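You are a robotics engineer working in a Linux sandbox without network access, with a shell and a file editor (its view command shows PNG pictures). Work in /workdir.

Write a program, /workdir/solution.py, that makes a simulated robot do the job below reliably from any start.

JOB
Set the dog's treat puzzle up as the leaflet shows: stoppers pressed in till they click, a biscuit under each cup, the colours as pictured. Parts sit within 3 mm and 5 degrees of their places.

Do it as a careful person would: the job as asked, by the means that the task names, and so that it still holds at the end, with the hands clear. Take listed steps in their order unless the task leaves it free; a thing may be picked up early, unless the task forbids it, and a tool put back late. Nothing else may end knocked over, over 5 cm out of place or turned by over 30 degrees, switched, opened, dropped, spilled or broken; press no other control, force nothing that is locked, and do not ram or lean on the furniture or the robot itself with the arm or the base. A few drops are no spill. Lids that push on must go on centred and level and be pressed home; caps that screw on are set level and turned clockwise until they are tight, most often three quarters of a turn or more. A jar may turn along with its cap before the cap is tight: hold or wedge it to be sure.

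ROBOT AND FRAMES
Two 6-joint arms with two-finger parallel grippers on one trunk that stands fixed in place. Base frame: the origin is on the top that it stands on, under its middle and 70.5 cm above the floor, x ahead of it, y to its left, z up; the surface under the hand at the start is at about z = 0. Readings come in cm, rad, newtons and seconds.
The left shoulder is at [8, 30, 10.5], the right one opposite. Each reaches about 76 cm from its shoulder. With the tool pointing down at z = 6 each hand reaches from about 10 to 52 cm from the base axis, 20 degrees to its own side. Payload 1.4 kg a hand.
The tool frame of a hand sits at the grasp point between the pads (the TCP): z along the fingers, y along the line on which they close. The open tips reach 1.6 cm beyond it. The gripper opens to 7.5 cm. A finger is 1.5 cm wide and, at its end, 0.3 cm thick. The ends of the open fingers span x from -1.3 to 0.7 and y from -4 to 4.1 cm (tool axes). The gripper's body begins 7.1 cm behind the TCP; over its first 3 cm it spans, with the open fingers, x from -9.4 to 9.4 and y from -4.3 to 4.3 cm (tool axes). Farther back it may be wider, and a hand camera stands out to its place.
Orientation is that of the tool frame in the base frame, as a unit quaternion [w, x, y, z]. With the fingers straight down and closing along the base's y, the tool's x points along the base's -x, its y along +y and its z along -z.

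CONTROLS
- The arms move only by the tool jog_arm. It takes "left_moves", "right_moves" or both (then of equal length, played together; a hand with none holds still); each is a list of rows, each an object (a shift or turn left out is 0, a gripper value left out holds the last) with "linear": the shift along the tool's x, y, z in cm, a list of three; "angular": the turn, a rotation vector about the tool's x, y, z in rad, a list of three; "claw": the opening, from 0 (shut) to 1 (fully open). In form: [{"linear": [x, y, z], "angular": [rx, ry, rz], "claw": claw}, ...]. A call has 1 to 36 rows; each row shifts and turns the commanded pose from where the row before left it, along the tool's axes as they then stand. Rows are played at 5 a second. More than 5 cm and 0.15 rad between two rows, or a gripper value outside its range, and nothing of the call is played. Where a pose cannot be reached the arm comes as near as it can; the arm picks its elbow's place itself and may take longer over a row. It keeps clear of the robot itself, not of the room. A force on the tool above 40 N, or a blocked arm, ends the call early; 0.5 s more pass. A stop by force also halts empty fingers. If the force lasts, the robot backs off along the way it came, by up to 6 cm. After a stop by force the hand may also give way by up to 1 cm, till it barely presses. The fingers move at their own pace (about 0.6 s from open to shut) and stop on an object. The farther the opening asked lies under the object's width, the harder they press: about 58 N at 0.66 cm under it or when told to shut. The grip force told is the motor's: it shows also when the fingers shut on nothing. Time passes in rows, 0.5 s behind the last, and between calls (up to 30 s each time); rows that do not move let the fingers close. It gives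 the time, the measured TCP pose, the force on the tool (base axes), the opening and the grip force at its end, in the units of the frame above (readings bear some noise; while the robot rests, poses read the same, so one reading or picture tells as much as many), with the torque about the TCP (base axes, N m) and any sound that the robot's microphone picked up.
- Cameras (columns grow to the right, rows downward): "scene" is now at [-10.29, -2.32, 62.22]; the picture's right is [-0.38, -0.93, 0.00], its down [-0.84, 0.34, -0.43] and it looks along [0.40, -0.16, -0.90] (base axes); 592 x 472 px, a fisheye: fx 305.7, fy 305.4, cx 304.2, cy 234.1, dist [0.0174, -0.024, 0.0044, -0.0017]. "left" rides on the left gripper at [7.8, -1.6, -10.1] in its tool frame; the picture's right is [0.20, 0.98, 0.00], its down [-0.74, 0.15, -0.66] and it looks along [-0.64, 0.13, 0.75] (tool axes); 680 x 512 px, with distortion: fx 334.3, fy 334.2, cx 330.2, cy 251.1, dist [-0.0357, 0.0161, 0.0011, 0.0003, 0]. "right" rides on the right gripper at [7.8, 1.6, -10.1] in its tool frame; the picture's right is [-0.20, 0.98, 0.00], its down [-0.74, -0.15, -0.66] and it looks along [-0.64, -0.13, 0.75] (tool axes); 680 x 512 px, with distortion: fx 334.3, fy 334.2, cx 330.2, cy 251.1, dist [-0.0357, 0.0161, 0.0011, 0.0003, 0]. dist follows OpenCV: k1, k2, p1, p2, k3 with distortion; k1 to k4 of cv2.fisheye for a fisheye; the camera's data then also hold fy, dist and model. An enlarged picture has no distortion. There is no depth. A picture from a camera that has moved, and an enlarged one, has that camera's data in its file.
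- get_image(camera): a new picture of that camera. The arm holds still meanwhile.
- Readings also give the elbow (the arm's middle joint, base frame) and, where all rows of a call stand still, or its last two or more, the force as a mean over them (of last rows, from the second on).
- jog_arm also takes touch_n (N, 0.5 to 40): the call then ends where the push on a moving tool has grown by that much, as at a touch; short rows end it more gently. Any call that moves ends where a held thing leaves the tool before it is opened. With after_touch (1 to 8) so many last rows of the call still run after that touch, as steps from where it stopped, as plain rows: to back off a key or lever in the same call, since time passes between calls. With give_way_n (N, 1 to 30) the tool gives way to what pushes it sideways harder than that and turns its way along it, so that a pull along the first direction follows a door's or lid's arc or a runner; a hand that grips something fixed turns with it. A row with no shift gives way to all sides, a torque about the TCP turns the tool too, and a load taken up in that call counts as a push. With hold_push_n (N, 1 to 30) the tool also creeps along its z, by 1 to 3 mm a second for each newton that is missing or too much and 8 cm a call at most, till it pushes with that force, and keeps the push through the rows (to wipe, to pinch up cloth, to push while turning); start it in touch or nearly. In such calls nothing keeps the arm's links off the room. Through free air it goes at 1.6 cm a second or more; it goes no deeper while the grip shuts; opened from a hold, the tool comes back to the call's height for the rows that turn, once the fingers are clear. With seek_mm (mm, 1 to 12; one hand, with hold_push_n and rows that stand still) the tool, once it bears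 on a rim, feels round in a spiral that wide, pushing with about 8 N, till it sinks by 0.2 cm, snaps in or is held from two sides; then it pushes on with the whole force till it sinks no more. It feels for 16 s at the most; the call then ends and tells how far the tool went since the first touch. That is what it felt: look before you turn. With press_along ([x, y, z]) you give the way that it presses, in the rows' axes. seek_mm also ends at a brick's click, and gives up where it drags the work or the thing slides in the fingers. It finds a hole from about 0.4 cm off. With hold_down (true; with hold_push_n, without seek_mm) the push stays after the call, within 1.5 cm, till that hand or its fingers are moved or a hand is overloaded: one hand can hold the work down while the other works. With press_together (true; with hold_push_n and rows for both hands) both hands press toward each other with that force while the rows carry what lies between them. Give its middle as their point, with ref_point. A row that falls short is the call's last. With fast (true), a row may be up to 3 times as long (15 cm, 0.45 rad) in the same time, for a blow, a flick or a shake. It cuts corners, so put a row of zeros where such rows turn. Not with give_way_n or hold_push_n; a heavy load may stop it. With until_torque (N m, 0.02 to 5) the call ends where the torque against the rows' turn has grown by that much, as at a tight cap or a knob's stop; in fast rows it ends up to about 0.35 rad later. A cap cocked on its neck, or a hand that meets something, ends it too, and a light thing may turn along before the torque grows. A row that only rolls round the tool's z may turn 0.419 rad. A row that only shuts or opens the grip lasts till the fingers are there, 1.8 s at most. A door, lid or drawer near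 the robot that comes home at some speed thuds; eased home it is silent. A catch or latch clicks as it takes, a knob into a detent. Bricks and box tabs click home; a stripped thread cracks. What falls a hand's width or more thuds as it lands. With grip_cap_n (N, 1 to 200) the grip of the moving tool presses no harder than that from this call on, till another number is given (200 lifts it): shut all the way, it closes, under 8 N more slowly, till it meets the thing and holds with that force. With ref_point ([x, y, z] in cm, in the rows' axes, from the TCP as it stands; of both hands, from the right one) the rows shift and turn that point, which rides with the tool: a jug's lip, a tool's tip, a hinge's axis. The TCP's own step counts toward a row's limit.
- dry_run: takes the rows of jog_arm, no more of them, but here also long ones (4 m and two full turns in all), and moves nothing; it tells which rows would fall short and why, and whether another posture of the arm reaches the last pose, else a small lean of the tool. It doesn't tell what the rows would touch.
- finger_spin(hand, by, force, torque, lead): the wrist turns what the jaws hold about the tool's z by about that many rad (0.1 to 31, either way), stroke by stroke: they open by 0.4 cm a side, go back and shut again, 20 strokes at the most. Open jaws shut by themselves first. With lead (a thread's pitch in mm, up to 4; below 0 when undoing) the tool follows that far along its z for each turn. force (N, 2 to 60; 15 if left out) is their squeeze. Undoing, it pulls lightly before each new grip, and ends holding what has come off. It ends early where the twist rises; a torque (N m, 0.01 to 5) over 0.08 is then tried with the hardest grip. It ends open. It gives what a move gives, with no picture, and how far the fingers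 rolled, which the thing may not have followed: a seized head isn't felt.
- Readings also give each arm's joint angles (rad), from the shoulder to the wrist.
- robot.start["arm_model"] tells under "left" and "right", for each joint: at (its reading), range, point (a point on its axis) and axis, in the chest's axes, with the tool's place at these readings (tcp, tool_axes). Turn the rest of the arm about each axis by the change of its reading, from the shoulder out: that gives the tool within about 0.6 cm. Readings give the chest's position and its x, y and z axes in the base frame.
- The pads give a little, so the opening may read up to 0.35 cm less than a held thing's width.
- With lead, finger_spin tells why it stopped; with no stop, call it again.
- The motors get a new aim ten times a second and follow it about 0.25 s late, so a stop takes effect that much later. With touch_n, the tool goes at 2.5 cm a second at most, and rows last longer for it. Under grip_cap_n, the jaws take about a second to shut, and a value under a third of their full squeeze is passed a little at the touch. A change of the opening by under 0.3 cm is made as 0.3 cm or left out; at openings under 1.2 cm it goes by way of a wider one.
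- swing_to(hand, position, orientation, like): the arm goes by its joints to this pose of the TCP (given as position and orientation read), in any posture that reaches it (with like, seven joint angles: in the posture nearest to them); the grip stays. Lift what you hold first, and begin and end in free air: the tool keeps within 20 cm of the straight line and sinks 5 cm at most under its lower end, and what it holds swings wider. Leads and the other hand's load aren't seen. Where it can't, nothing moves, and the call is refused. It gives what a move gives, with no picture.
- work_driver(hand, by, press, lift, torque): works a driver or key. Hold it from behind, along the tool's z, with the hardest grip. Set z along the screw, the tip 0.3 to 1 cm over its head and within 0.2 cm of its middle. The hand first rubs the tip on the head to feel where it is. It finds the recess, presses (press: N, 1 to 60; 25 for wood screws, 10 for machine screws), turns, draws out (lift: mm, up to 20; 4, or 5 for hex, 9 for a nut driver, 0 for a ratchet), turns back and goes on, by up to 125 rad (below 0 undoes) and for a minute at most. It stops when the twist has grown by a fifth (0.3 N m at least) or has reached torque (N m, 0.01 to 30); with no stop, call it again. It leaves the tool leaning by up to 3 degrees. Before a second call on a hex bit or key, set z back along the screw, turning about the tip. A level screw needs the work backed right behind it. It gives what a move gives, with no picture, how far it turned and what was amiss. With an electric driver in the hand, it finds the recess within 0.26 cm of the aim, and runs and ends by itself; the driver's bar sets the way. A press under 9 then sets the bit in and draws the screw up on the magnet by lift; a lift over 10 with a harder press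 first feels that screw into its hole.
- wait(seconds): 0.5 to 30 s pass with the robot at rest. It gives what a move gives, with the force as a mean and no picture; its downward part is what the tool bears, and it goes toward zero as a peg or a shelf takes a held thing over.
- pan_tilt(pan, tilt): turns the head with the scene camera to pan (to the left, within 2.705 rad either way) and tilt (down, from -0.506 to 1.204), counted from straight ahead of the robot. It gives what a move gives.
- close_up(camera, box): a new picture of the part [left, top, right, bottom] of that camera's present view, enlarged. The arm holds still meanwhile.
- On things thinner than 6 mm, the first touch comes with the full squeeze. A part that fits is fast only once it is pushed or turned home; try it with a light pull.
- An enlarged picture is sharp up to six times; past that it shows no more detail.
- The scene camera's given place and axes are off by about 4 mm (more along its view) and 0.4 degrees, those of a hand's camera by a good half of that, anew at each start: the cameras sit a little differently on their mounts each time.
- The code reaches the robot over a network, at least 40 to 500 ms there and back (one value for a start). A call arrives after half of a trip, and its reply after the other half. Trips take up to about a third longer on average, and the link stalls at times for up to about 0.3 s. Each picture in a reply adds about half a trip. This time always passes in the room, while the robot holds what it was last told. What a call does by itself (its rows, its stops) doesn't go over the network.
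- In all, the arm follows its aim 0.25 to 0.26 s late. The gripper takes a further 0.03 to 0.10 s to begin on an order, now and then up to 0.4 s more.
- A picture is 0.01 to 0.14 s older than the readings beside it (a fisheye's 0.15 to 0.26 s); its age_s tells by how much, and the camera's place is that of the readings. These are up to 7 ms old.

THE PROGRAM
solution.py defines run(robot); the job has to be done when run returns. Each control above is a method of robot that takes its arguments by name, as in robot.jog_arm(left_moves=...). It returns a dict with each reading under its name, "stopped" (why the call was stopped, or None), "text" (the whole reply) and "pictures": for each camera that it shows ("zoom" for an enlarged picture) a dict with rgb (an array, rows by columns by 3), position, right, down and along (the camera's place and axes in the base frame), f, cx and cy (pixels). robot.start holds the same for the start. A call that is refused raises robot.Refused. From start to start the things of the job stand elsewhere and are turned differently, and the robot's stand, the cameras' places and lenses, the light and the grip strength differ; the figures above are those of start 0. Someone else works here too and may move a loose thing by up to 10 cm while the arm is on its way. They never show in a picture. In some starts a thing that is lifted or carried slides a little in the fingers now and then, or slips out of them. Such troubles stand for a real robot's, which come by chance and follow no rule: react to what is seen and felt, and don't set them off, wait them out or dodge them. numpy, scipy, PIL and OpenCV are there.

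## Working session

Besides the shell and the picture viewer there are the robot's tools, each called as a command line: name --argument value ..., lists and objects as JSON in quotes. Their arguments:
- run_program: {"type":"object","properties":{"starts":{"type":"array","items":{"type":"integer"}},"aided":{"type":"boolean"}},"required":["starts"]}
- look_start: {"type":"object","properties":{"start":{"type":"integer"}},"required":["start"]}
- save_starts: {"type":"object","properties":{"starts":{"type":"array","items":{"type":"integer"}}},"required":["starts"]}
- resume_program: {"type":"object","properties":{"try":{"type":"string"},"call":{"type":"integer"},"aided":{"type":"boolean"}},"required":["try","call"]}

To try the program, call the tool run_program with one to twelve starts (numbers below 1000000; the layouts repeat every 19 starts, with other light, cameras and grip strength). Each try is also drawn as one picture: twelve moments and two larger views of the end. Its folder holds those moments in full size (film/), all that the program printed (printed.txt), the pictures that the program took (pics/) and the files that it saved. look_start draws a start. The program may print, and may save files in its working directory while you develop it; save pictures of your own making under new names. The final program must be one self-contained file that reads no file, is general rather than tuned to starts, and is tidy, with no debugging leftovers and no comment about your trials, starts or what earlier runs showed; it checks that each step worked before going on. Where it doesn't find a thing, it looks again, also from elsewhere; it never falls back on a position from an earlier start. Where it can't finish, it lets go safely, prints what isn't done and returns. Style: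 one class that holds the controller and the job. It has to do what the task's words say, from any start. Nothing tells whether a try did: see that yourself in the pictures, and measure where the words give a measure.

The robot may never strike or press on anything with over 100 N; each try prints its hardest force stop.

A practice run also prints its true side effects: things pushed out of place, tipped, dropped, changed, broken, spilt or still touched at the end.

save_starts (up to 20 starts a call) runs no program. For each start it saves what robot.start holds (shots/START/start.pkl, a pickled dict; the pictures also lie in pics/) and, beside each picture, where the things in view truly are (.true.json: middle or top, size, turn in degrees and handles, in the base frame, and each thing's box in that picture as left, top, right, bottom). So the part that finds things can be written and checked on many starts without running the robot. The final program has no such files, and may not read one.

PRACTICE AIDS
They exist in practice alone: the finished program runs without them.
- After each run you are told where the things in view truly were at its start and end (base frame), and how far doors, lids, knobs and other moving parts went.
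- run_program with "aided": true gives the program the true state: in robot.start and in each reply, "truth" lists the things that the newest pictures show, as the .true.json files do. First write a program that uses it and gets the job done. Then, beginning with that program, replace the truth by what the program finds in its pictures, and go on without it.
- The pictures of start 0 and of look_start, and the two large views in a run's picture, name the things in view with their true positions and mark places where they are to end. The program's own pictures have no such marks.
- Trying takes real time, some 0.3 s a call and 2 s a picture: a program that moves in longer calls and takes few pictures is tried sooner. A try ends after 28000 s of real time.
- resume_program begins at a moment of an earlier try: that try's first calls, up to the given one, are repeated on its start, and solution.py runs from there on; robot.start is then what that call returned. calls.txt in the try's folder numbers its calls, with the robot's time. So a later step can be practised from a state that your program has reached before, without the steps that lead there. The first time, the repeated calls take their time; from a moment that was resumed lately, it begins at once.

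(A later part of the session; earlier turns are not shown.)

```bash
cd /workdir && cat src/a_geom.py src/b_parts.py
```

```text
"""Sets up the dog's treat puzzle in the leaflet's order: uprights, bottles, stoppers, biscuits, cups.

Lengths are in cm and poses are 4x4 matrices. Every part has a solid model. Its pose is measured by
fitting the model's edges to a picture; a held part and its seat are measured in the same picture,
so the errors of the arm and of the camera's mount drop out of the last correction.
"""
from collections import Counter
from contextlib import suppress
from functools import lru_cache
from itertools import permutations, product
from types import SimpleNamespace

import cv2
import numpy as np
from scipy.optimize import least_squares
from scipy.spatial import ConvexHull
from scipy.spatial.transform import Rotation

X, Y, Z = np.eye(3)
DEG = np.pi / 180


# ---------------------------------------------------------------- poses

def pose(rotation=None, position=(0, 0, 0)):
    T = np.eye(4)
    if rotation is not None:
        T[:3, :3] = rotation
    T[:3, 3] = position
    return T


def from_axes(axes, position):
    u, _, vt = np.linalg.svd(np.transpose(axes))
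    return pose(u @ vt, position)


def shift(x=0.0, y=0.0, z=0.0):
    return pose(None, (x, y, z))


def turn(vector):
    """The pose that turns about the origin by a rotation vector."""
    return pose(cv2.Rodrigues(np.asarray(vector, float))[0])


def turn_about(point, vector):
    return shift(*point) @ turn(vector) @ shift(*-np.asarray(point))


def inverse(T):
    return pose(T[:3, :3].T, -T[:3, :3].T @ T[:3, 3])


def carry(T, points):
    return np.asarray(points, float) @ T[:3, :3].T + T[:3, 3]


def rotvec(T):
    return Rotation.from_matrix(T[:3, :3]).as_rotvec()


def unit(v):
    v = np.asarray(v, float)
    return v / np.maximum(np.linalg.norm(v, axis=-1, keepdims=True), 1e-9)


def heading(T):
    """Direction of a pose's x axis seen from above, in degrees."""
    return np.degrees(np.arctan2(T[1, 0], T[0, 0]))


def tilt(T):
    """Angle between a pose's z axis and the vertical, in degrees."""
    return np.degrees(np.arccos(np.clip(T[2, 2], -1, 1)))


def wrap(degrees, period=360):
    return (degrees + period / 2) % period - period / 2


def level(position, yaw=0.0):
    return shift(*position) @ turn(Z * yaw * DEG)


def tool_pose(position, yaw, lean):
    """Fingers down, leaning by `lean` degrees towards the heading `yaw` and closing across it."""
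    return level(position, yaw) @ turn(Y * (180 - lean) * DEG)


def between(A, B, share):
    start, end = A[:3, 3], B[:3, 3]
    rotation = A[:3, :3] @ turn(rotvec(inverse(A) @ B) * share)[:3, :3]
    return pose(rotation, start + (end - start) * share)


def difference(A, B):
    """Shift and turn (base axes) that lead from pose A to pose B."""
    return np.r_[B[:3, 3] - A[:3, 3], rotvec(B @ inverse(A))]


def distance(A, B):
    return np.linalg.norm(B[:3, 3] - A[:3, 3])


def angle(A, B):
    return np.degrees(np.linalg.norm(rotvec(B @ inverse(A))))


# ---------------------------------------------------------------- solid models
# An edge sample is a row: point, tangent, and the normals of the two faces that meet there.

def line_samples(a, b, normal_a, normal_b, step=0.2, most=200):
    a, b = np.asarray(a, float), np.asarray(b, float)
    count = int(np.clip(round(np.linalg.norm(b - a) / step), 1, most))
    points = a + np.outer((np.arange(count) + 0.5) / count, b - a)
    return np.hstack([points, np.tile(np.r_[unit(b - a), normal_a, normal_b], (count, 1))])


def circle(count):
    angles = np.arange(count) * 2 * np.pi / count
    return np.c_[np.cos(angles), np.sin(angles), np.zeros(count)]


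def ring_samples(centre, radius, slope_a, slope_b, count=48):
    """A level circle; a slope is the (radial, upward) normal of an adjoining face."""
    radial = circle(count)
    normals = [radial * out + Z * up for out, up in (slope_a, slope_b)]
    return np.hstack([np.asarray(centre) + radius * radial, np.cross(Z, radial)] + normals)


def rim(centre, radius):
    """The edge of a round hole in a level face."""
    return ring_samples(centre, radius, (0, 1), (-0.2, -1), max(24, int(24 * radius)))


def moved_samples(T, samples):
    rows = samples.reshape(-1, 4, 3) @ T[:3, :3].T
    rows[:, 0] += T[:3, 3]
    return rows.reshape(-1, 12)


def core_of(corners, count=40):
    """Points spread through the inside of a convex solid."""
    mixes = np.random.default_rng(0).dirichlet(np.full(len(corners), 1.5 / len(corners)), count)
    return 0.8 * mixes @ corners + 0.2 * corners.mean(0)


def hull(points, **spacing):
    """A convex solid with flat faces."""
    points = np.asarray(points, float)
    mesh = ConvexHull(points)
    edges = []
    for i, neighbours in enumerate(mesh.neighbors):
        for j in neighbours[neighbours > i]:
            normal_a, normal_b = mesh.equations[i, :3], mesh.equations[j, :3]
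            if normal_a @ normal_b < 0.995:
                a, b = np.intersect1d(mesh.simplices[i], mesh.simplices[j])
                edges.append(line_samples(points[a], points[b], normal_a, normal_b, **spacing))
    planes = np.unique(mesh.equations.round(5), axis=0)
    return SimpleNamespace(planes=planes, edges=np.vstack(edges), corners=points, core=core_of(points),
                           profile=None, slopes=None, frame=np.eye(4))


def stack(*layers, **spacing):
    """The hull of level rectangles, each given as (z, x from, x to, y from, y to)."""
    return hull([(x, y, z) for z, x0, x1, y0, y1 in layers for x in (x0, x1) for y in (y0, y1)], **spacing)


def lathe(*profile):
    """A convex solid of revolution about the z axis, from (radius, height) pairs."""
    profile = np.asarray(profile, float)
    slopes = [(0, -1)] + [unit([dz, -dr]) for dr, dz in np.diff(profile, axis=0)] + [(0, 1)]
    rings = [ring_samples(Z * z, r, slopes[i], slopes[i + 1], max(16, int(24 * r)))
             for i, (r, z) in enumerate(profile)]
    corners = np.vstack([r * circle(16) + Z * z for r, z in profile])
    planes = np.unique(ConvexHull(corners).equations.round(5), axis=0)
    return SimpleNamespace(planes=planes, edges=np.vstack(rings), corners=corners, core=core_of(corners),
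                           profile=profile, slopes=slopes[1:-1], frame=np.eye(4))


def moved(T, solid):
    return SimpleNamespace(planes=solid.planes @ inverse(T), edges=moved_samples(T, solid.edges),
                           corners=carry(T, solid.corners), core=carry(T, solid.core),
                           profile=solid.profile, slopes=solid.slopes, frame=T @ solid.frame)


def lathe_outline(solid, eye):
    """The lines along which a solid of revolution curves away from the eye."""
    eye = carry(inverse(solid.frame), eye)
    away, direction = np.hypot(eye[0], eye[1]), np.arctan2(eye[1], eye[0])
    lines = [np.zeros((0, 12))]
    for (r0, z0), (r1, z1), (out, up) in zip(solid.profile, solid.profile[1:], solid.slopes):
        cosine = (r0 - up * (eye[2] - z0) / out) / max(away, 1e-6)
        for side in (-1, 1) if abs(cosine) < 1 else ():
            radial = carry(turn(Z * (direction + side * np.arccos(cosine))), X)
            a, b, normal = radial * r0 + Z * z0, radial * r1 + Z * z1, radial * out + Z * up
            towards = 0.1 * unit(eye - a)
            lines.append(line_samples(a, b, normal + towards, normal - towards))
    return moved_samples(solid.frame, np.vstack(lines))


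def shape(solids, colours=(), rims=(), blur=0.03, **facts):
    """A thing made of convex solids, with the rims of its holes; `blur` is how unsure its outline is."""
    points = np.vstack([solid.edges[::3, :3] for solid in solids] + [solid.corners for solid in solids])
    middle = (points.min(0) + points.max(0)) / 2
    return SimpleNamespace(solids=solids, colours=colours, rims=np.vstack([np.zeros((0, 12)), *rims]), blur=blur,
                           points=points, middle=middle, radius=np.linalg.norm(points - middle, axis=1).max(), **facts)


def lowest(body, T):
    return (body.points @ T[2, :3]).min() + T[2, 3]


def clearance(bodies, obstacles, enough=3.0):
    """The least distance between two lists of (shape, pose); negative where they overlap."""
    least = enough
    for a, place_a in bodies:
        for b, place_b in obstacles:
            a_in_b = inverse(place_b) @ place_a
            for inner, outer, T in (a, b, a_in_b), (b, a, inverse(a_in_b)):
                points = carry(T, inner.points)
                points = points[np.linalg.norm(points - outer.middle, axis=1) < outer.radius + least]
                if len(points) == 0:
                    break
                least = min(least, *(-depth_in(solid, points).max() for solid in outer.solids))
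    return least


def hidden_by(solid, points, eye, margin):
    """Which points have the solid, grown by the margin, between them and the eye."""
    start = points @ solid.planes[:, :3].T + solid.planes[:, 3] - margin
    rate = (eye - points) @ solid.planes[:, :3].T
    at = -start / np.where(np.abs(rate) < 1e-9, 1e-9, rate)
    enter = np.where(rate <= -1e-9, at, 0).max(axis=1, initial=0)
    leave = np.where(rate > -1e-9, at, 1).min(axis=1, initial=1)
    return enter < leave


def depth_in(solid, points):
    """How far points lie inside a solid; outside it, minus a lower bound of their distance."""
    return -(points @ solid.planes[:, :3].T + solid.planes[:, 3]).max(axis=-1)


def hidden_by_others(points, eye, others):
    hidden, rays = np.zeros(len(points), bool), unit(points - eye)
    for other, place in others:
        back = inverse(place)
        near = np.linalg.norm(np.cross(rays, carry(place, other.middle) - eye), axis=1) < other.radius + other.blur
        for solid in other.solids if near.any() else ():
            hidden[near] |= hidden_by(solid, carry(back, points[near]), carry(back, eye), other.blur)
    return hidden


def visible_edges(part, T, eye):
    """The part's edge samples that the eye sees, which lie on its outline, and their solids' numbers."""
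    local_eye = carry(inverse(T), eye)
    groups = []
    for solid in part.solids:
        samples = solid.edges
        if solid.profile is not None:
            samples = np.vstack([samples, lathe_outline(solid, local_eye)])
        for other in part.solids:
            if other is not solid:
                samples = samples[depth_in(other, samples[:, :3]) < -0.015]
        groups.append(samples)
    groups[0] = np.vstack([groups[0], part.rims])
    samples = np.vstack(groups)
    owner = np.repeat(np.arange(len(groups)), [len(group) for group in groups])
    sight = local_eye - samples[:, :3]
    front_a, front_b = (samples[:, 6:9] * sight).sum(1) > 0, (samples[:, 9:] * sight).sum(1) > 0
    seen, outline = front_a | front_b, front_a ^ front_b
    for solid in part.solids:
        seen[seen] = ~hidden_by(solid, samples[seen, :3], local_eye, -0.02)
    return samples[seen], outline[seen], owner[seen]


# ---------------------------------------------------------------- pictures

def make_view(picture):
    """A picture with its camera; `T` is the camera's pose."""
    rgb = np.ascontiguousarray(picture["rgb"][..., :3], np.float32)
    return SimpleNamespace(
        smooth=cv2.GaussianBlur(rgb, (0, 0), 0.7), hiders=[],
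        T=from_axes([picture["right"], picture["down"], picture["along"]], picture["position"]),
        size=np.array(rgb.shape[1::-1]), f=np.array([picture["f"], picture.get("fy", picture["f"])]),
        centre=np.array([picture["cx"], picture["cy"]]), fisheye=picture.get("model") == "fisheye",
        dist=np.asarray(picture.get("dist", np.zeros(5)), float))


def project(view, points):
    """Pixels of points in the base frame; points behind the camera land far outside the picture."""
    local = carry(inverse(view.T), points)
    depth = np.maximum(local[..., 2], 1e-3)
    x, y, k = local[..., 0] / depth, local[..., 1] / depth, view.dist
    r2 = x * x + y * y
    if view.fisheye:
        radius = np.sqrt(r2) + 1e-9
        theta = np.arctan(radius)
        gain = theta / radius * np.polyval([k[3], k[2], k[1], k[0], 1], theta * theta)
        x, y = x * gain, y * gain
    else:
        r2 = np.minimum(r2, 2.5)
        gain = 1 + r2 * (k[0] + r2 * (k[1] + r2 * k[4]))
        skew = 2 * np.clip(k[2] * y + k[3] * x, -0.1, 0.1)
        x, y = x * (gain + skew) + k[3] * r2, y * (gain + skew) + k[2] * r2
    return np.stack([x, y], -1) * view.f + view.centre


def in_picture(view, pixels, margin=3):
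    return ((pixels > margin) & (pixels < view.size - 1 - margin)).all(-1)


def sample(image, pixels):
    """The image's values at pixels, given as an array of any shape that ends in 2."""
    flat = np.clip(pixels.reshape(-1, 2), -10, 5000).astype(np.float32)
    count = len(flat)
    flat = np.vstack([flat, np.zeros((256 - count % 256, 2), np.float32)]).reshape(-1, 256, 2)
    values = cv2.remap(image, flat, None, cv2.INTER_LINEAR, borderMode=cv2.BORDER_REPLICATE)
    return values.reshape(-1, *image.shape[2:])[:count].reshape(pixels.shape[:-1] + image.shape[2:])


def chroma(rgb):
    """Colour without brightness: a point in the plane whose angle is the hue; grey lies at 0."""
    rgb = np.asarray(rgb, float)
    return rgb @ np.array([[1, 0], [-0.5, 0.866], [-0.5, -0.866]]) / (rgb.sum(-1, keepdims=True) + 20)


def likeness(colours, reference, slack=1.0):
    """1 where colours have the reference's chroma, falling quickly with hue and slowly with saturation."""
    size = np.linalg.norm(reference, axis=-1)
    along = unit(reference + 1e-6)
    offset = chroma(colours) - reference
    saturation = (offset * along).sum(-1) / (0.05 + 0.4 * size)
    hue = (offset * along[..., ::-1] * [1, -1]).sum(-1) / (0.035 + 0.03 * size)
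    return np.exp(-0.5 * (saturation ** 2 + hue ** 2) / slack ** 2)


def resemblance(colours, rgb):
    """How like a colour the colours are, allowing for light, shade and overexposed channels."""
    rgb, full = np.asarray(rgb, float), colours > 246
    gain = (colours * ~full).sum(-1, keepdims=True) / np.maximum((rgb * ~full).sum(-1, keepdims=True), 1)
    colours = np.where(full, np.maximum(colours, gain * rgb), colours)
    brightness = np.log((colours.sum(-1) + 20) / rgb.sum(-1))
    return likeness(colours, chroma(rgb)) * np.exp(-0.5 * (brightness / 0.55) ** 2)


def in_sight(view, points, others):
    hidden = hidden_by_others(points, view.T[:3, 3], [*others, *view.hiders])
    return in_picture(view, project(view, points)) & ~hidden


def seen_colours(view, points, others=()):
    """The picture's colours at those of the points that it shows."""
    return sample(view.smooth, project(view, points[in_sight(view, points, others)]))


def edge_candidates(view, part, T, others, reach):
    """For each visible edge sample, the likeliest colour steps across it within `reach` cm."""
    samples, outline, owner = visible_edges(part, T, view.T[:3, 3])
    keep = in_sight(view, carry(T, samples[:, :3]), others)
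    if (keep & outline).sum() < 3:
        return None
    sight = keep[outline].mean()
    samples, outline, owner = samples[keep], outline[keep], owner[keep]
< truncated lines 366-397 >
..., span=span, scale=scale, sight=sight)


def edge_slopes(found, T, pivot):
    """By how many pixels each sample moves across its edge for 1 cm along each of the pivot's axes."""
    points = carry(T, found.points)
    pixels = project(found.view, points)
    return np.stack([((project(found.view, points + 1e-3 * axis) - pixels) * found.across).sum(1) * 1e3
                     for axis in (T @ pivot)[:3, :3].T], 1)


def likely_shifts(found, T, pivot, spread, reach, count):
    """The shifts within reach, well apart, at which the most edge samples meet a candidate."""
    ranges = [np.linspace(-1, 1, 11) * min(reach, 3 * s) if s > reach / 12 else [0.0] for s in spread[:3]]
    shifts = np.stack(np.meshgrid(*ranges), -1).reshape(-1, 3)
    some = slice(None, None, 1 + len(found.points) // 250)
    gaps = found.offset[some, None] - (edge_slopes(found, T, pivot)[some] @ shifts.T)[..., None]
    near = np.maximum(1 - np.abs(gaps) / max(1.5, found.span / 4), 0)
    votes = (near * found.weight[some, None]).max(2).mean(0) - 0.01 * ((shifts / spread[:3]) ** 2).sum(1)
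    for _ in range(count):
        best = shifts[np.argmax(votes)]
        yield best
        votes[np.linalg.norm(shifts - best, axis=1) < 0.45 * reach] -= 1


def edge_residuals(found, T, tolerance):
    """Each sample's distance in pixels to its likeliest candidate, with that match's weight."""
    travelled = ((project(found.view, carry(T, found.points)) - found.pixels) * found.across).sum(1)
    gaps = found.offset - travelled[:, None]
    weights = found.weight / (1 + (gaps / tolerance) ** 2) ** 2
    best = weights.argmax(1)[:, None]
    return np.take_along_axis(gaps, best, 1)[:, 0], np.take_along_axis(weights, best, 1)[:, 0]


def fit(view, part, guess, spread, reach, others=(), starts=None, pivot=None, tries=1):
    """Fits a part's pose to the edges in a picture, looking up to `reach` cm from the guess or `starts`.

    `spread` is how far the pose may be from the guess: three shifts (cm) and three turns (degrees)
    in the frame `pivot`, by default the part's own axes at its middle. The result's `share` tells
    how clearly the outline showed, from 0 to 1, and `sight` how much of it was in sight.
    """
    spread = np.asarray(spread, float)
    prior = 1 / np.r_[spread[:3], spread[3:] * DEG] ** 2
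    pivot = shift(*part.middle) if pivot is None else pivot
    back = inverse(pivot)

    def departure(T):
        offset = inverse(guess @ pivot) @ T @ pivot
        return np.r_[offset[:3, 3], rotvec(offset)]

    def refine(T, stages):
        while stages[-1] > 0.1:
            stages.append(stages[-1] * 0.55)
        for stage in stages + stages[-1:]:
            found = edge_candidates(view, part, T, others, stage)
            if found is None:
                return unseen
            for narrowing in (0.6, 0.45, 0.35, 0.25):
                gaps, weights = edge_residuals(found, T, max(found.span * narrowing, 0.7))
                weights = weights / (0.3 + (0.02 * found.scale) ** 2)
                slopes = edge_slopes(found, T, pivot)
                jacobian = np.hstack([slopes, np.cross(carry(back, found.points), slopes)])
                step = np.linalg.solve(np.diag(prior) + jacobian.T @ (jacobian * weights[:, None]),
                                       jacobian.T @ (gaps * weights) - prior * departure(T))
                T = T @ pivot @ shift(*step[:3]) @ turn(step[3:]) @ back
        outline = edge_residuals(found, T, 1.0 + 0.03 * found.scale)[1][found.outline]
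        score = edge_residuals(found, T, 1.0)[1].sum() / max(len(outline), 12) - 0.002 * prior @ departure(T) ** 2
        return SimpleNamespace(T=T, share=outline.sum() / max(len(outline), 12), sight=found.sight, score=score)

    unseen = SimpleNamespace(T=guess, share=0.0, sight=0.0, score=-np.inf)
    results = [unseen]
    for start in starts or [guess]:
        first = edge_candidates(view, part, start, others, reach)
        for offset in likely_shifts(first, start, pivot, spread, reach, tries) if first else ():
            results.append(refine(start @ pivot @ shift(*offset) @ back, [reach * (0.6 if tries == 1 else 0.35)]))
    return max(results, key=lambda result: result.score)


def colour_match(view, part, T, others=()):
    """How well the picture has the part's colour where its bulk would be, from 0 to 1."""
    core = np.vstack([solid.core for solid, colour in zip(part.solids, part.colours) if colour == part.colours[0]])
    colours = seen_colours(view, carry(T, core), others)
    return np.percentile(resemblance(colours, part.colours[0]), 65) if len(colours) > 5 else 0.0


def search(view, part, attitudes, places, count, variants=1):
    """The likeliest poses of a part in a picture: one of the attitudes, shifted to one of the places.

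    Of the `count` poses, no more than `variants` lie at one place.
    """
    palette = list(dict.fromkeys(part.colours))
    alike = np.dstack([resemblance(view.smooth, colour) for colour in palette]).astype(np.float32)
    likely = cv2.blur(alike[..., 0], (15, 15))
    eye, hits = view.T[:3, 3], []
    for attitude in attitudes:
        pixels = project(view, places + carry(attitude, part.middle))
        spots = places[in_picture(view, pixels) & (sample(likely, pixels) > 0.2)]
        tiles = np.unique(spots // 12, axis=0, return_inverse=True)[1].ravel()
        for tile in (spots[tiles == number] for number in np.unique(tiles)):
            samples, outline, owner = visible_edges(part, attitude, eye - tile.mean(0))
            some = np.flatnonzero(outline)[::1 + outline.sum() // 60]
            samples = moved_samples(attitude, samples[some])
            across = unit(np.cross(samples[:, 3:6], samples[:, :3] + tile.mean(0) - eye))
            across *= part.grain * np.sign((across * (samples[:, 6:9] + samples[:, 9:])).sum(1))[:, None]
            inner, outer = (project(view, tile[:, None] + samples[:, :3] + side * across) for side in (-1, 1))
            own = np.s_[:, np.arange(len(some)), np.array([palette.index(part.colours[i]) for i in owner[some]], int)]
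            step = np.linalg.norm(sample(view.smooth, inner) - sample(view.smooth, outer), axis=-1)
            edge = step / (step + 25) * sample(alike, inner)[own] * (1 - 0.5 * sample(alike, outer)[own])
            score = (edge * in_picture(view, outer)).sum(1) / max(len(some), 1)
            hits += [(score[i], tile[i], attitude) for i in np.argsort(-score)[:60] if score[i] > 0.1]
    chosen, middle = [], shift(*part.middle)
    for _, place, attitude in sorted(hits, key=lambda hit: -hit[0]):
        T = shift(*place) @ attitude
        near = [other for other in chosen if distance(T @ middle, other @ middle) < 2]
        if len(near) < variants and all(angle(T, other) > 15 for other in near):
            chosen.append(T)
        if len(chosen) == count:
            break
    return chosen


# ---------------------------------------------------------------- the puzzle's parts
# The board's x axis points from its wells to its mortises. A part's origin is the middle of its underside,
# but a bottle's lies between its pins.

WOOD, WHITE = (205, 165, 105), (225, 224, 220)
BOARD_TOP, TRAY_FLOOR = 2.4, 0.4
COLUMNS = (8.3, 0.0, -8.3)
MORTISES = [shift(5, y, 0.9) for y in COLUMNS]
CRADLES = [shift(5, y, 13.15) for y in (4.15, -4.15)]
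WELLS = [shift(-5, y, 1.9) for y in COLUMNS]
HOLLOWS = [shift(-5, y, 1.52) for y in COLUMNS]
MOUTH = shift(z=1.19)
PAD = np.array([-0.3, 0, 0.9])


def upright_solids():
    solids = [[(1.5, -2, 2, -0.8, 0.8), (11.85, -2, 2, -0.8, 0.8)],
              [(0, -1.37, 1.37, -0.67, 0.67), (0.13, -1.5, 1.5, -0.8, 0.8), (1.5, -1.5, 1.5, -0.8, 0.8)]]
    prong = (11.85, 0.47, 2), (13.4, 0.47, 2), (13.8, 0.685, 2), (14.2, 0.9, 1.6)
    solids += [[(z, side * inner, side * outer, -0.8, 0.8) for z, inner, outer in prong] for side in (-1, 1)]
    return [stack(*layers, step=0.11, most=24) for layers in solids]


def pin_solids(side):
    collar, pin = lathe((0.8, 1.9), (0.8, 3.08), (0.66, 3.22)), lathe((0.4, 3.22), (0.4, 3.86), (0.26, 4))
    return [moved(turn(X * side * 90 * DEG), solid) for solid in (collar, pin)]


def board_rims():
    corners = np.array([(1.55, 0.85), (-1.55, 0.85), (-1.55, -0.85), (1.55, -0.85)])
    for y in COLUMNS:
        yield rim((-5, y, BOARD_TOP), 2.72)
        for a, b in zip(corners, np.roll(corners, 1, axis=0)):
            inward = np.r_[-0.2 * unit(a + b), -1]
            yield line_samples(np.r_[a + (5, y), BOARD_TOP], np.r_[b + (5, y), BOARD_TOP], Z, inward, 0.15)


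def board_with(items):
    """The board with these parts in their seats, as one shape."""
    slab = stack((0, -9.2, 9.2, -12.5, 12.5), (BOARD_TOP, -9.2, 9.2, -12.5, 12.5), step=0.4)
    solids = [slab] + [moved(item.seat, solid) for item in items for solid in item.kind.solids]
    colours = [(235, 195, 130)] + [colour for item in items for colour in item.kind.colours]
    return shape(solids, colours, board_rims(), name="board", grain=0.5)


def tray(name, *racks):
    """A tray as the head sees it; `rim` is what stands up from its floor, with the rails of a rack."""
    def block(*outline):
        return stack((TRAY_FLOOR, *outline), (2, *outline), step=0.4)

    slab = stack((0, -10.3, 10.3, -14.3, 14.3), (1.2, -11, 11, -15, 15), step=0.5)
    sides = (10.3, 11, -14, 14), (-10, 10, 14.3, 15)
    walls = [moved(level((0, 0, 0), yaw), stack((0, *side), (1.2, *side), step=0.6)) for side in sides for yaw in (0, 180)]
    rails = [block(x, x + 0.7, y0, y1) for x0, x1, y0, y1 in racks for x in (x0, x1 - 0.7)]
    return shape([slab] + [block(*rack) for rack in racks], [(100, 125, 95)] + [(175, 175, 178)] * len(racks),
                 name=name, grain=0.5, rim=shape(walls + rails))


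def grasps(*kinds):
    """Ways to hold a standing part, from (turn about it, height of the pads, its width there, dislike)."""
    return [SimpleNamespace(T=tool_pose(Z * height, yaw, lean) @ shift(*-PAD), width=width, direct=True,
                            cost=dislike + ((lean - 22) / 12) ** 2)
            for yaw, height, width, dislike in kinds for lean in (-6, 1, 8, 15, 22, 29, 36, 43)]


def part(name, solids, colours, rims=(), **facts):
    """A loose part, which looks the same after a turn by `period`.

    `force` is the grip on it (None if it is brittle) and `push` the most that it is pushed home with.
    It is carried to `hover` above its seat and can first touch the seat from `entry` above.
    Once dropped it may lie in one of its `falls`, given as (tilt, turn about itself). It is then taken
    at one of its `waists`, and comes to stand if it is let go at a tilt of no more than `steady`.
    """
    return shape(solids, colours, rims, name=name, grain=0.3, **facts)


def cup(name, colour):
    solids = [lathe((2.5, 0), (2.61, 0.11), (2.61, 0.8), (2.0, 3.4), (1.2, 3.9)),
              lathe((1.2, 3.9), (1.2, 5.5), (1.0, 5.7))]
    return part(name, solids, [colour] * 2, period=15, grasps=grasps((0, 5.0, 2.4, 0)), printed=0.65 * np.array(colour),
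                force=18, push=4, entry=0.5, hover=3.5, falls=[(103, 0)], waists=[4.7, 5.1], steady=30)


BOARD = board_with([])
TRAYS = [tray("tray with the rack", (2.85, 7.55, -9.9, 9.9)), tray("plain tray")]
LEAFLET = shape([stack((0, 0, 19, -21, 21), (26.4, 14.5, 14.6, -21, 21), step=0.8)], [(185, 183, 175)],
                name="leaflet", grain=0.8)
PAGE = np.array([unit((14.5, 0, 26.4)), Y, (0, 0, 0)])
PICTURED_WELLS = np.array([(2.2, y, 4.05) for y in (-12.2, -15.3, -18.3)])
UPRIGHT = part("upright", upright_solids(), [WOOD] * 4, period=180, grasps=grasps((0, 9.5, 1.6, 0), (90, 10.5, 4.0, 6)),
               force=55, push=8, entry=1.5, hover=3.5, falls=[(90, 90), (90, 0)], waists=[9.5, 7.5], steady=0)
BOTTLE = part("bottle", [lathe((1.92, -6.66), (2.1, -6.48), (2.1, 1.84)), *pin_solids(1), *pin_solids(-1)],
              [(205, 122, 52)] + [WHITE] * 4, [rim(Z * 1.84, 1.74)], period=180,
              grasps=grasps((90, -1.8, 4.2, 0), (70, -1.8, 4.2, 0.5), (110, -1.8, 4.2, 0.5), (0, 1.8, 4.2, 12)),
              force=25, push=4, entry=2.75, hover=5.0, falls=[(90, 25), (90, -25)], waists=[-2.4, -3.6, -4.6], steady=15)
STOPPER = part("stopper", [lathe((2.16, 0.65), (2.16, 1.76), (1.96, 1.96)), lathe((1.58, 0), (1.7, 0.18), (1.7, 0.65))],
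               [WHITE] * 2, [rim(Z * 1.96, 0.7)], period=15, grasps=grasps((0, 1.6, 4.3, 0)),
               force=50, push=32, entry=0.65, hover=2.8, falls=[(90, 0), (180, 0)], waists=[1.2], steady=60)
BISCUIT = part("biscuit", [lathe((1.2, 0), (1.45, 0.25), (1.45, 1.55), (1.2, 1.8))], [(135, 88, 58)], period=15,
               grasps=grasps((0, 1.45, 2.9, 0)), force=None, push=0, entry=0.4, hover=2.8,
               falls=[(90, 0)], waists=[0.9], steady=45)
CUPS = [cup("red cup", (180, 60, 50)), cup("yellow cup", (215, 185, 70)), cup("blue cup", (60, 100, 165))]
KIT = [UPRIGHT] * 3 + [BOTTLE] * 2 + [STOPPER] * 2 + [BISCUIT] * 3 + CUPS
KINDS = {kind.name: kind for kind in KIT}


def resting(kind, rotation):
    """The pose in which a part that is turned so rests on the plane z = 0, with its middle over the origin."""
    x, y, _ = carry(rotation, kind.middle)
    return shift(-x, -y, -lowest(kind, rotation)) @ rotation


def attitudes_of(kind, fallen):
    """The ways in which a part may stand or, after a fall, also lie."""
    turns = [turn(Z * yaw * DEG) for yaw in (range(-90, 90, 10) if kind.period == 180 else [0])]
    for over, roll in kind.falls if fallen else ():
        yaws = np.arange(0, 360, min(15, 36 / kind.radius)) if over < 180 else [0]
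        turns += [turn(Z * yaw * DEG) @ turn(Y * over * DEG) @ turn(Z * roll * DEG) for yaw in yaws]
    return [resting(kind, rotation) for rotation in turns]


def leeway(kind, fallen):
    """How far a loose part may be from where it is looked for, as `fit` takes it."""
    spin = 8 if kind.period == 180 else 0.1
    return (0.7, 0.7, 0.7, 8, 8, spin) if fallen else (1, 1, 0.25, 0.6, 0.6, spin)


def pads_on(grip):
    """In a held part's frame: the point between the pads, with y across them and z along the part."""
    tool = inverse(grip)
    across = unit(tool[:3, 1] * [1, 1, 0])
    return from_axes([np.cross(across, Z), across, Z], carry(tool, PAD))


def slack(item):
    """How far a held part can slide before it leaves the fingers."""
    return max(0.1, item.kind.points[:, 2].max() - pads_on(item.grip)[2, 3])


def fit_held(view, kind, tool, grips, others, loose=False):
    """Fits a held part, which can only shift and turn as the pads let it, from each of the grips."""
    spread = (0.6, 0.12, 0.6, 2, 10) if loose else (0.6, 0.08, 0.6, 1, 8)
    return fit(view, kind, tool @ grips[0], (*spread, 8 if kind is BOTTLE else 0.7), 0.6, others,
               starts=[tool @ grip for grip in grips], pivot=pads_on(grips[0]), tries=4)


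def table_places(x_range, y_range, z, step):
    return np.stack(np.meshgrid(np.arange(*x_range, step), np.arange(*y_range, step), [z]), -1).reshape(-1, 3)
```

```bash
cd /workdir && sed -n 362,400p src/a_geom.py; cat src/c_arm.py
```

```text
    if (keep & outline).sum() < 3:
        return None
    sight = keep[outline].mean()
    samples, outline, owner = samples[keep], outline[keep], owner[keep]
    placed = moved_samples(T, samples)
    points = placed[:, :3]
    pixels = project(view, points)
    along = unit(project(view, points + 0.01 * placed[:, 3:6]) - pixels)
    across = along[:, ::-1] * [1, -1]
    outward = project(view, points + 0.01 * (placed[:, 6:9] + placed[:, 9:])) - pixels
    across *= np.where((outward * across).sum(1) < 0, -1, 1)[:, None]
    scale = view.f[0] / np.median(np.linalg.norm(points - view.T[:3, 3], axis=1))
    span = max(2.5, reach * scale)
    step = max(0.5, span / 30)
    offsets = np.arange(-np.ceil(span / step) - 2, np.ceil(span / step) + 3) * step
    line = pixels[:, None] + offsets[:, None] * across[:, None]
    profile = sum(sample(view.smooth, line + side * along[:, None]) for side in (-2, 0, 2)) / 3
    slope = np.linalg.norm(profile[:, 2:] - profile[:, :-2], axis=2)
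    peaks = np.where((slope[:, 1:-1] > slope[:, :-2]) & (slope[:, 1:-1] >= slope[:, 2:]), slope[:, 1:-1], 0)
    best = np.argsort(-peaks, axis=1)[:, :5]
    before, top, after = (np.take_along_axis(slope, best + i, 1) for i in range(3))
    refinement = np.clip(0.5 * (before - after) / np.minimum(before - 2 * top + after, -1e-6), -1, 1)
    offset = offsets[best + 2] + refinement * step
    strength = np.maximum(np.take_along_axis(peaks, best, 1) - 2, 0)
    weight = strength / (strength + 6)
    inner, outer = (sample(view.smooth, pixels[:, None] + (offset + side)[..., None] * across[:, None])
                    for side in (-2, 2))
    for number, solid in enumerate(part.solids):
        rows = outline & (owner == number)
        colours = seen_colours(view, carry(T, solid.core), others) if rows.any() else ()
        if len(colours) > 3:
            own = np.median(chroma(colours), axis=0)
            weight[rows] *= (0.2 + 0.8 * likeness(inner[rows], own, 1.5)) * (1 - 0.4 * likeness(outer[rows], own))
    weight[~outline] *= 0.3
    return SimpleNamespace(view=view, points=samples[:, :3], outline=outline, pixels=pixels, across=across,
                           offset=offset, weight=weight, span=span, scale=scale, sight=sight)


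def edge_slopes(found, T, pivot):


# ---------------------------------------------------------------- the arms
# Joint angles `q` are the true ones: the readings plus the `offsets` that calibration finds.
# It also finds `base`, the shift from the arm's own frame to the one that the head's camera sees.

STIFFNESS = np.array([7800, 7800, 7800, 1000, 1000, 900])  # N cm per rad


@lru_cache(64)
def gripper(gap, side):
    """A hand in its tool frame: fingers, their carriage, body and wrist; given its side, also its camera."""
    solids = []
    for finger in (-1, 1):
        tip, knee, root = [(z, x, 0.58, finger * gap / 2, finger * (gap / 2 + thickness))
                           for z, x, thickness in ((1.51, -0.62, 0.28), (-0.85, -2.47, 0.65), (-5.5, -6.87, 2.6))]
        solids += [stack(tip, knee, step=0.1), stack(knee, root)]
    half = max(4.5, gap / 2 + 3)
    blocks = [(-5.5, -9, -9.6, 0.65, -half, half), (-9, -15, -7.3, -1.5, -2.9, 2.9), (-15, -22, -9, 1, -4, 4)]
    if side:
        blocks.append((-9.3, -12.7, 6.9, 10.3, -1.7 * side - 1.5, -1.7 * side + 1.5))
    solids += [stack((z0, *outline), (z1, *outline), step=0.5) for z0, z1, *outline in blocks]
    return shape(solids, blur=0.25)


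def headroom(hand, tool, floor):
    """How far the fingers have to be raised to clear a floor, and the height of the hand's body over it."""
    heights = [(solid.corners @ tool[2, :3]).min() + tool[2, 3] - floor for solid in hand.solids]
    lift = max(0, 0.25 - min(heights[:4]))
    return lift, min(heights[4:]) + lift


def holds_on(item, side):
    """Ways to take a part however it lies: with the pads level, at any lean that the table allows."""
    kind, up = item.kind, item.T[2, :3]
    if kind is UPRIGHT or abs(up[2]) > 0.95:
        yaws = range(0, 360, 90 if kind is UPRIGHT else 30)
    else:
        yaws = np.degrees(np.arctan2(up[1], up[0])) + np.array([0, 180])
    for yaw in yaws:
        width = 4.0 if kind is UPRIGHT and yaw % 180 else kind.grasps[0].width
        hand = gripper(width + 2, side)
        for height, lean in product(kind.waists, range(-180, 180, 5)):
            tool = item.T @ tool_pose(Z * height, yaw, lean) @ shift(*-PAD)
            if abs(tool[2, 1]) < 0.4 and tool[2, 2] < -0.6:
                lift, spare = headroom(hand, tool, lowest(kind, item.T))
                if lift < 0.6 and spare > 0.9:
                    yield SimpleNamespace(T=inverse(item.T) @ shift(z=lift) @ tool, width=width, direct=False,
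                                          cost=2 / spare + 2 * lift)


def releases(kind, grasp, side):
    """The poses, with their costs, in which a held part can be let go just over the origin.

    It is turned about the line between the pads, best so far that it comes to stand.
    """
    hand, across = gripper(grasp.width + 1, side), pads_on(inverse(grasp.T))[:3, 1]
    for degrees in range(-180, 180, 5):
        rests = [(0, kind.steady)] + [(over, 12 if kind is STOPPER else 4) for over, _ in kind.falls]
        costs = [over / 6 + 3 * ((abs(degrees) - over) / (most + 1)) ** 2
                 for over, most in rests if abs(abs(degrees) - over) <= most]
        T = shift(z=0.1) @ resting(kind, turn(across * degrees * DEG))
        if costs and (T @ grasp.T)[2, 2] < -0.4:
            lift, spare = headroom(hand, T @ grasp.T, 0)
            if lift < 0.45 and spare > 0.9:
                yield min(costs) + 2 / spare + 2 * lift, shift(z=lift) @ T


def make_arm(start, name):
    model = start["arm_model"][name]
    chest = from_axes(start["chest axes"], start["chest position"])
    moving = np.linalg.norm(model["axis"], axis=1) > 0.5
    axes = unit(np.array(model["axis"])[moving]) @ chest[:3, :3].T
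    points = carry(chest, np.array(model["point"])[moving])
    at = np.array(model["at"])[moving]
    arm = SimpleNamespace(name=name, side=1 if name == "left" else -1, moving=moving, axes=axes, points=points, at=at,
                          limits=np.array(model["range"])[moving].T, offsets=np.zeros(6), base=np.zeros(3), q=at,
                          home=chest @ from_axes(model["tool_axes"], model["tcp"]), held=None, parked=False)
    arm.read_mount = arm.mount = inverse(read_tool(start, name)) @ make_view(start["pictures"][name]).T
    return arm


def read_tool(reply, name):
    rotation = Rotation.from_quat(np.roll(reply[name + "_orientation"], -1))
    return pose(rotation.as_matrix(), reply[name + "_position"])


def forward(arm, q):
    """The tool's pose at these joint angles, and its Jacobian."""
    T, axes, points = np.eye(4), np.zeros((6, 3)), np.zeros((6, 3))
    for i, change in enumerate(q - arm.at):
        axes[i], points[i] = T[:3, :3] @ arm.axes[i], carry(T, arm.points[i])
        rotation = cv2.Rodrigues(arm.axes[i] * change)[0]
        T = T @ pose(rotation, arm.points[i] - rotation @ arm.points[i])
    T = T @ arm.home
    return T, np.hstack([np.cross(axes, T[:3, 3] - points), axes]).T


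def joints_at(arm, read, joints):
    """The true joint angles for a read tool pose, which is more exact than the read `joints`."""
    for _ in range(2):
        now, jacobian = forward(arm, joints)
        joints = joints + np.linalg.lstsq(jacobian, difference(now, read), rcond=1e-4)[0]
    return joints + arm.offsets


def tool_at(arm, q=None):
    return shift(*arm.base) @ forward(arm, arm.q if q is None else q)[0]


def fit_errors(arm, sightings):
    """The joints' offsets and the base's shift that explain pairs of joint readings and true tool poses."""
    def misfit(errors):
        tools = [shift(*errors[6:]) @ forward(arm, joints + errors[:6] * DEG)[0] for joints, _ in sightings]
        gaps = [difference(tool, true) / np.repeat([0.12, 0.3 * DEG], 3) for tool, (_, true) in zip(tools, sightings)]
        return np.r_[np.ravel(gaps), errors / (1.5, 1.5, 2, 3, 3, 3, 2, 2, 2)]

    errors = least_squares(misfit, np.zeros(9)).x
    return errors[:6] * DEG, errors[6:]


def yielding(arm, q, point):
    """How far the soft joints have to be aimed past q for each newton that a point is to push straight down."""
    tool, jacobian = forward(arm, q)
    lever = point - arm.base - tool[:3, 3]
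    return jacobian.T @ np.r_[-Z, np.cross(lever, -Z)] / STIFFNESS


def bearing(arm, point):
    """The direction from the arm's base to a point, in degrees."""
    return np.degrees(np.arctan2(point[1] - arm.points[0, 1], point[0] - arm.points[0, 0]))


def solve(arm, T, q=None, margin=0.03):
    """Joint angles for a tool pose; at a joint's limit the orientation gives way, not the position."""
    if q is None:
        swing = (bearing(arm, T[:3, 3]) - bearing(arm, arm.home[:3, 3])) * DEG * arm.axes[0, 2]
        q = np.r_[arm.at[0] + swing, arm.at[1:]]
    low, high = arm.limits + arm.offsets + [[margin], [-margin]]
    weights = np.array([1, 1, 1, 5, 5, 5])
    for _ in range(30):
        now, jacobian = forward(arm, q)
        error, jacobian = difference(shift(*arm.base) @ now, T) * weights, jacobian * weights[:, None]
        for _ in range(2):
            step = np.linalg.solve(jacobian.T @ jacobian + 0.05 * np.eye(6), jacobian.T @ error)
            jacobian = jacobian * ~((q <= low) & (step < 0) | (q >= high) & (step > 0))
        q = np.clip(q + step / max(1, np.abs(step).max() / 0.5), low, high)
        if np.abs(step).max() < 2e-5:
            break
    return q


def reaches(arm, T, q):
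    tool = tool_at(arm, q)
    return distance(tool, T) < 0.1 and angle(tool, T) < 0.5


def steps_between(A, B, length, degrees):
    count = int(np.ceil(max(distance(A, B) / length, angle(A, B) / degrees, 1e-6)))
    return [between(A, B, (i + 1) / count) for i in range(count)]


def glide(arm, q, T, pace=2.0):
    """The joint path that takes the tool from q straight to T."""
    path = [q]
    for waypoint in steps_between(tool_at(arm, q), T, pace, 4.5):
        path.append(solve(arm, waypoint, path[-1]))
    return path


def sweep(start, end):
    """The joint path that eases from one set of angles to another."""
    count = 2 + int(np.abs(end - start).max() / 0.06)
    return [start + (end - start) * share for share in 0.5 - 0.5 * np.cos(np.linspace(0, np.pi, count))]


def rows_along(arm, path):
    """Rows for jog_arm that follow a joint path."""
    poses = [tool_at(arm, path[0] - arm.offsets)]
    for q in path[1:]:
        poses += steps_between(poses[-1], tool_at(arm, q - arm.offsets), 4.5, 8)
    steps = [inverse(a) @ b for a, b in zip(poses, poses[1:])]
    return [{"linear": step[:3, 3].tolist(), "angular": rotvec(step).tolist()} for step in steps]


def post(x, y, radius, height):
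    return shape([lathe((radius, 0), (radius, height))]), shift(x, y)


ROBOT = [post(6, 30, 5.5, 25), post(6, -30, 5.5, 25), post(3, 0, 4.5, 50)]
PROBE = post(0, 0, 0.5, 2)[0]
BOUNDS = [(shape([stack((0, *outline), (25, *outline), step=2)]), np.eye(4))  # beyond them stand things of no concern
          for outline in ((49, 60, -70, 60), (15, 60, -70, -59))]
```

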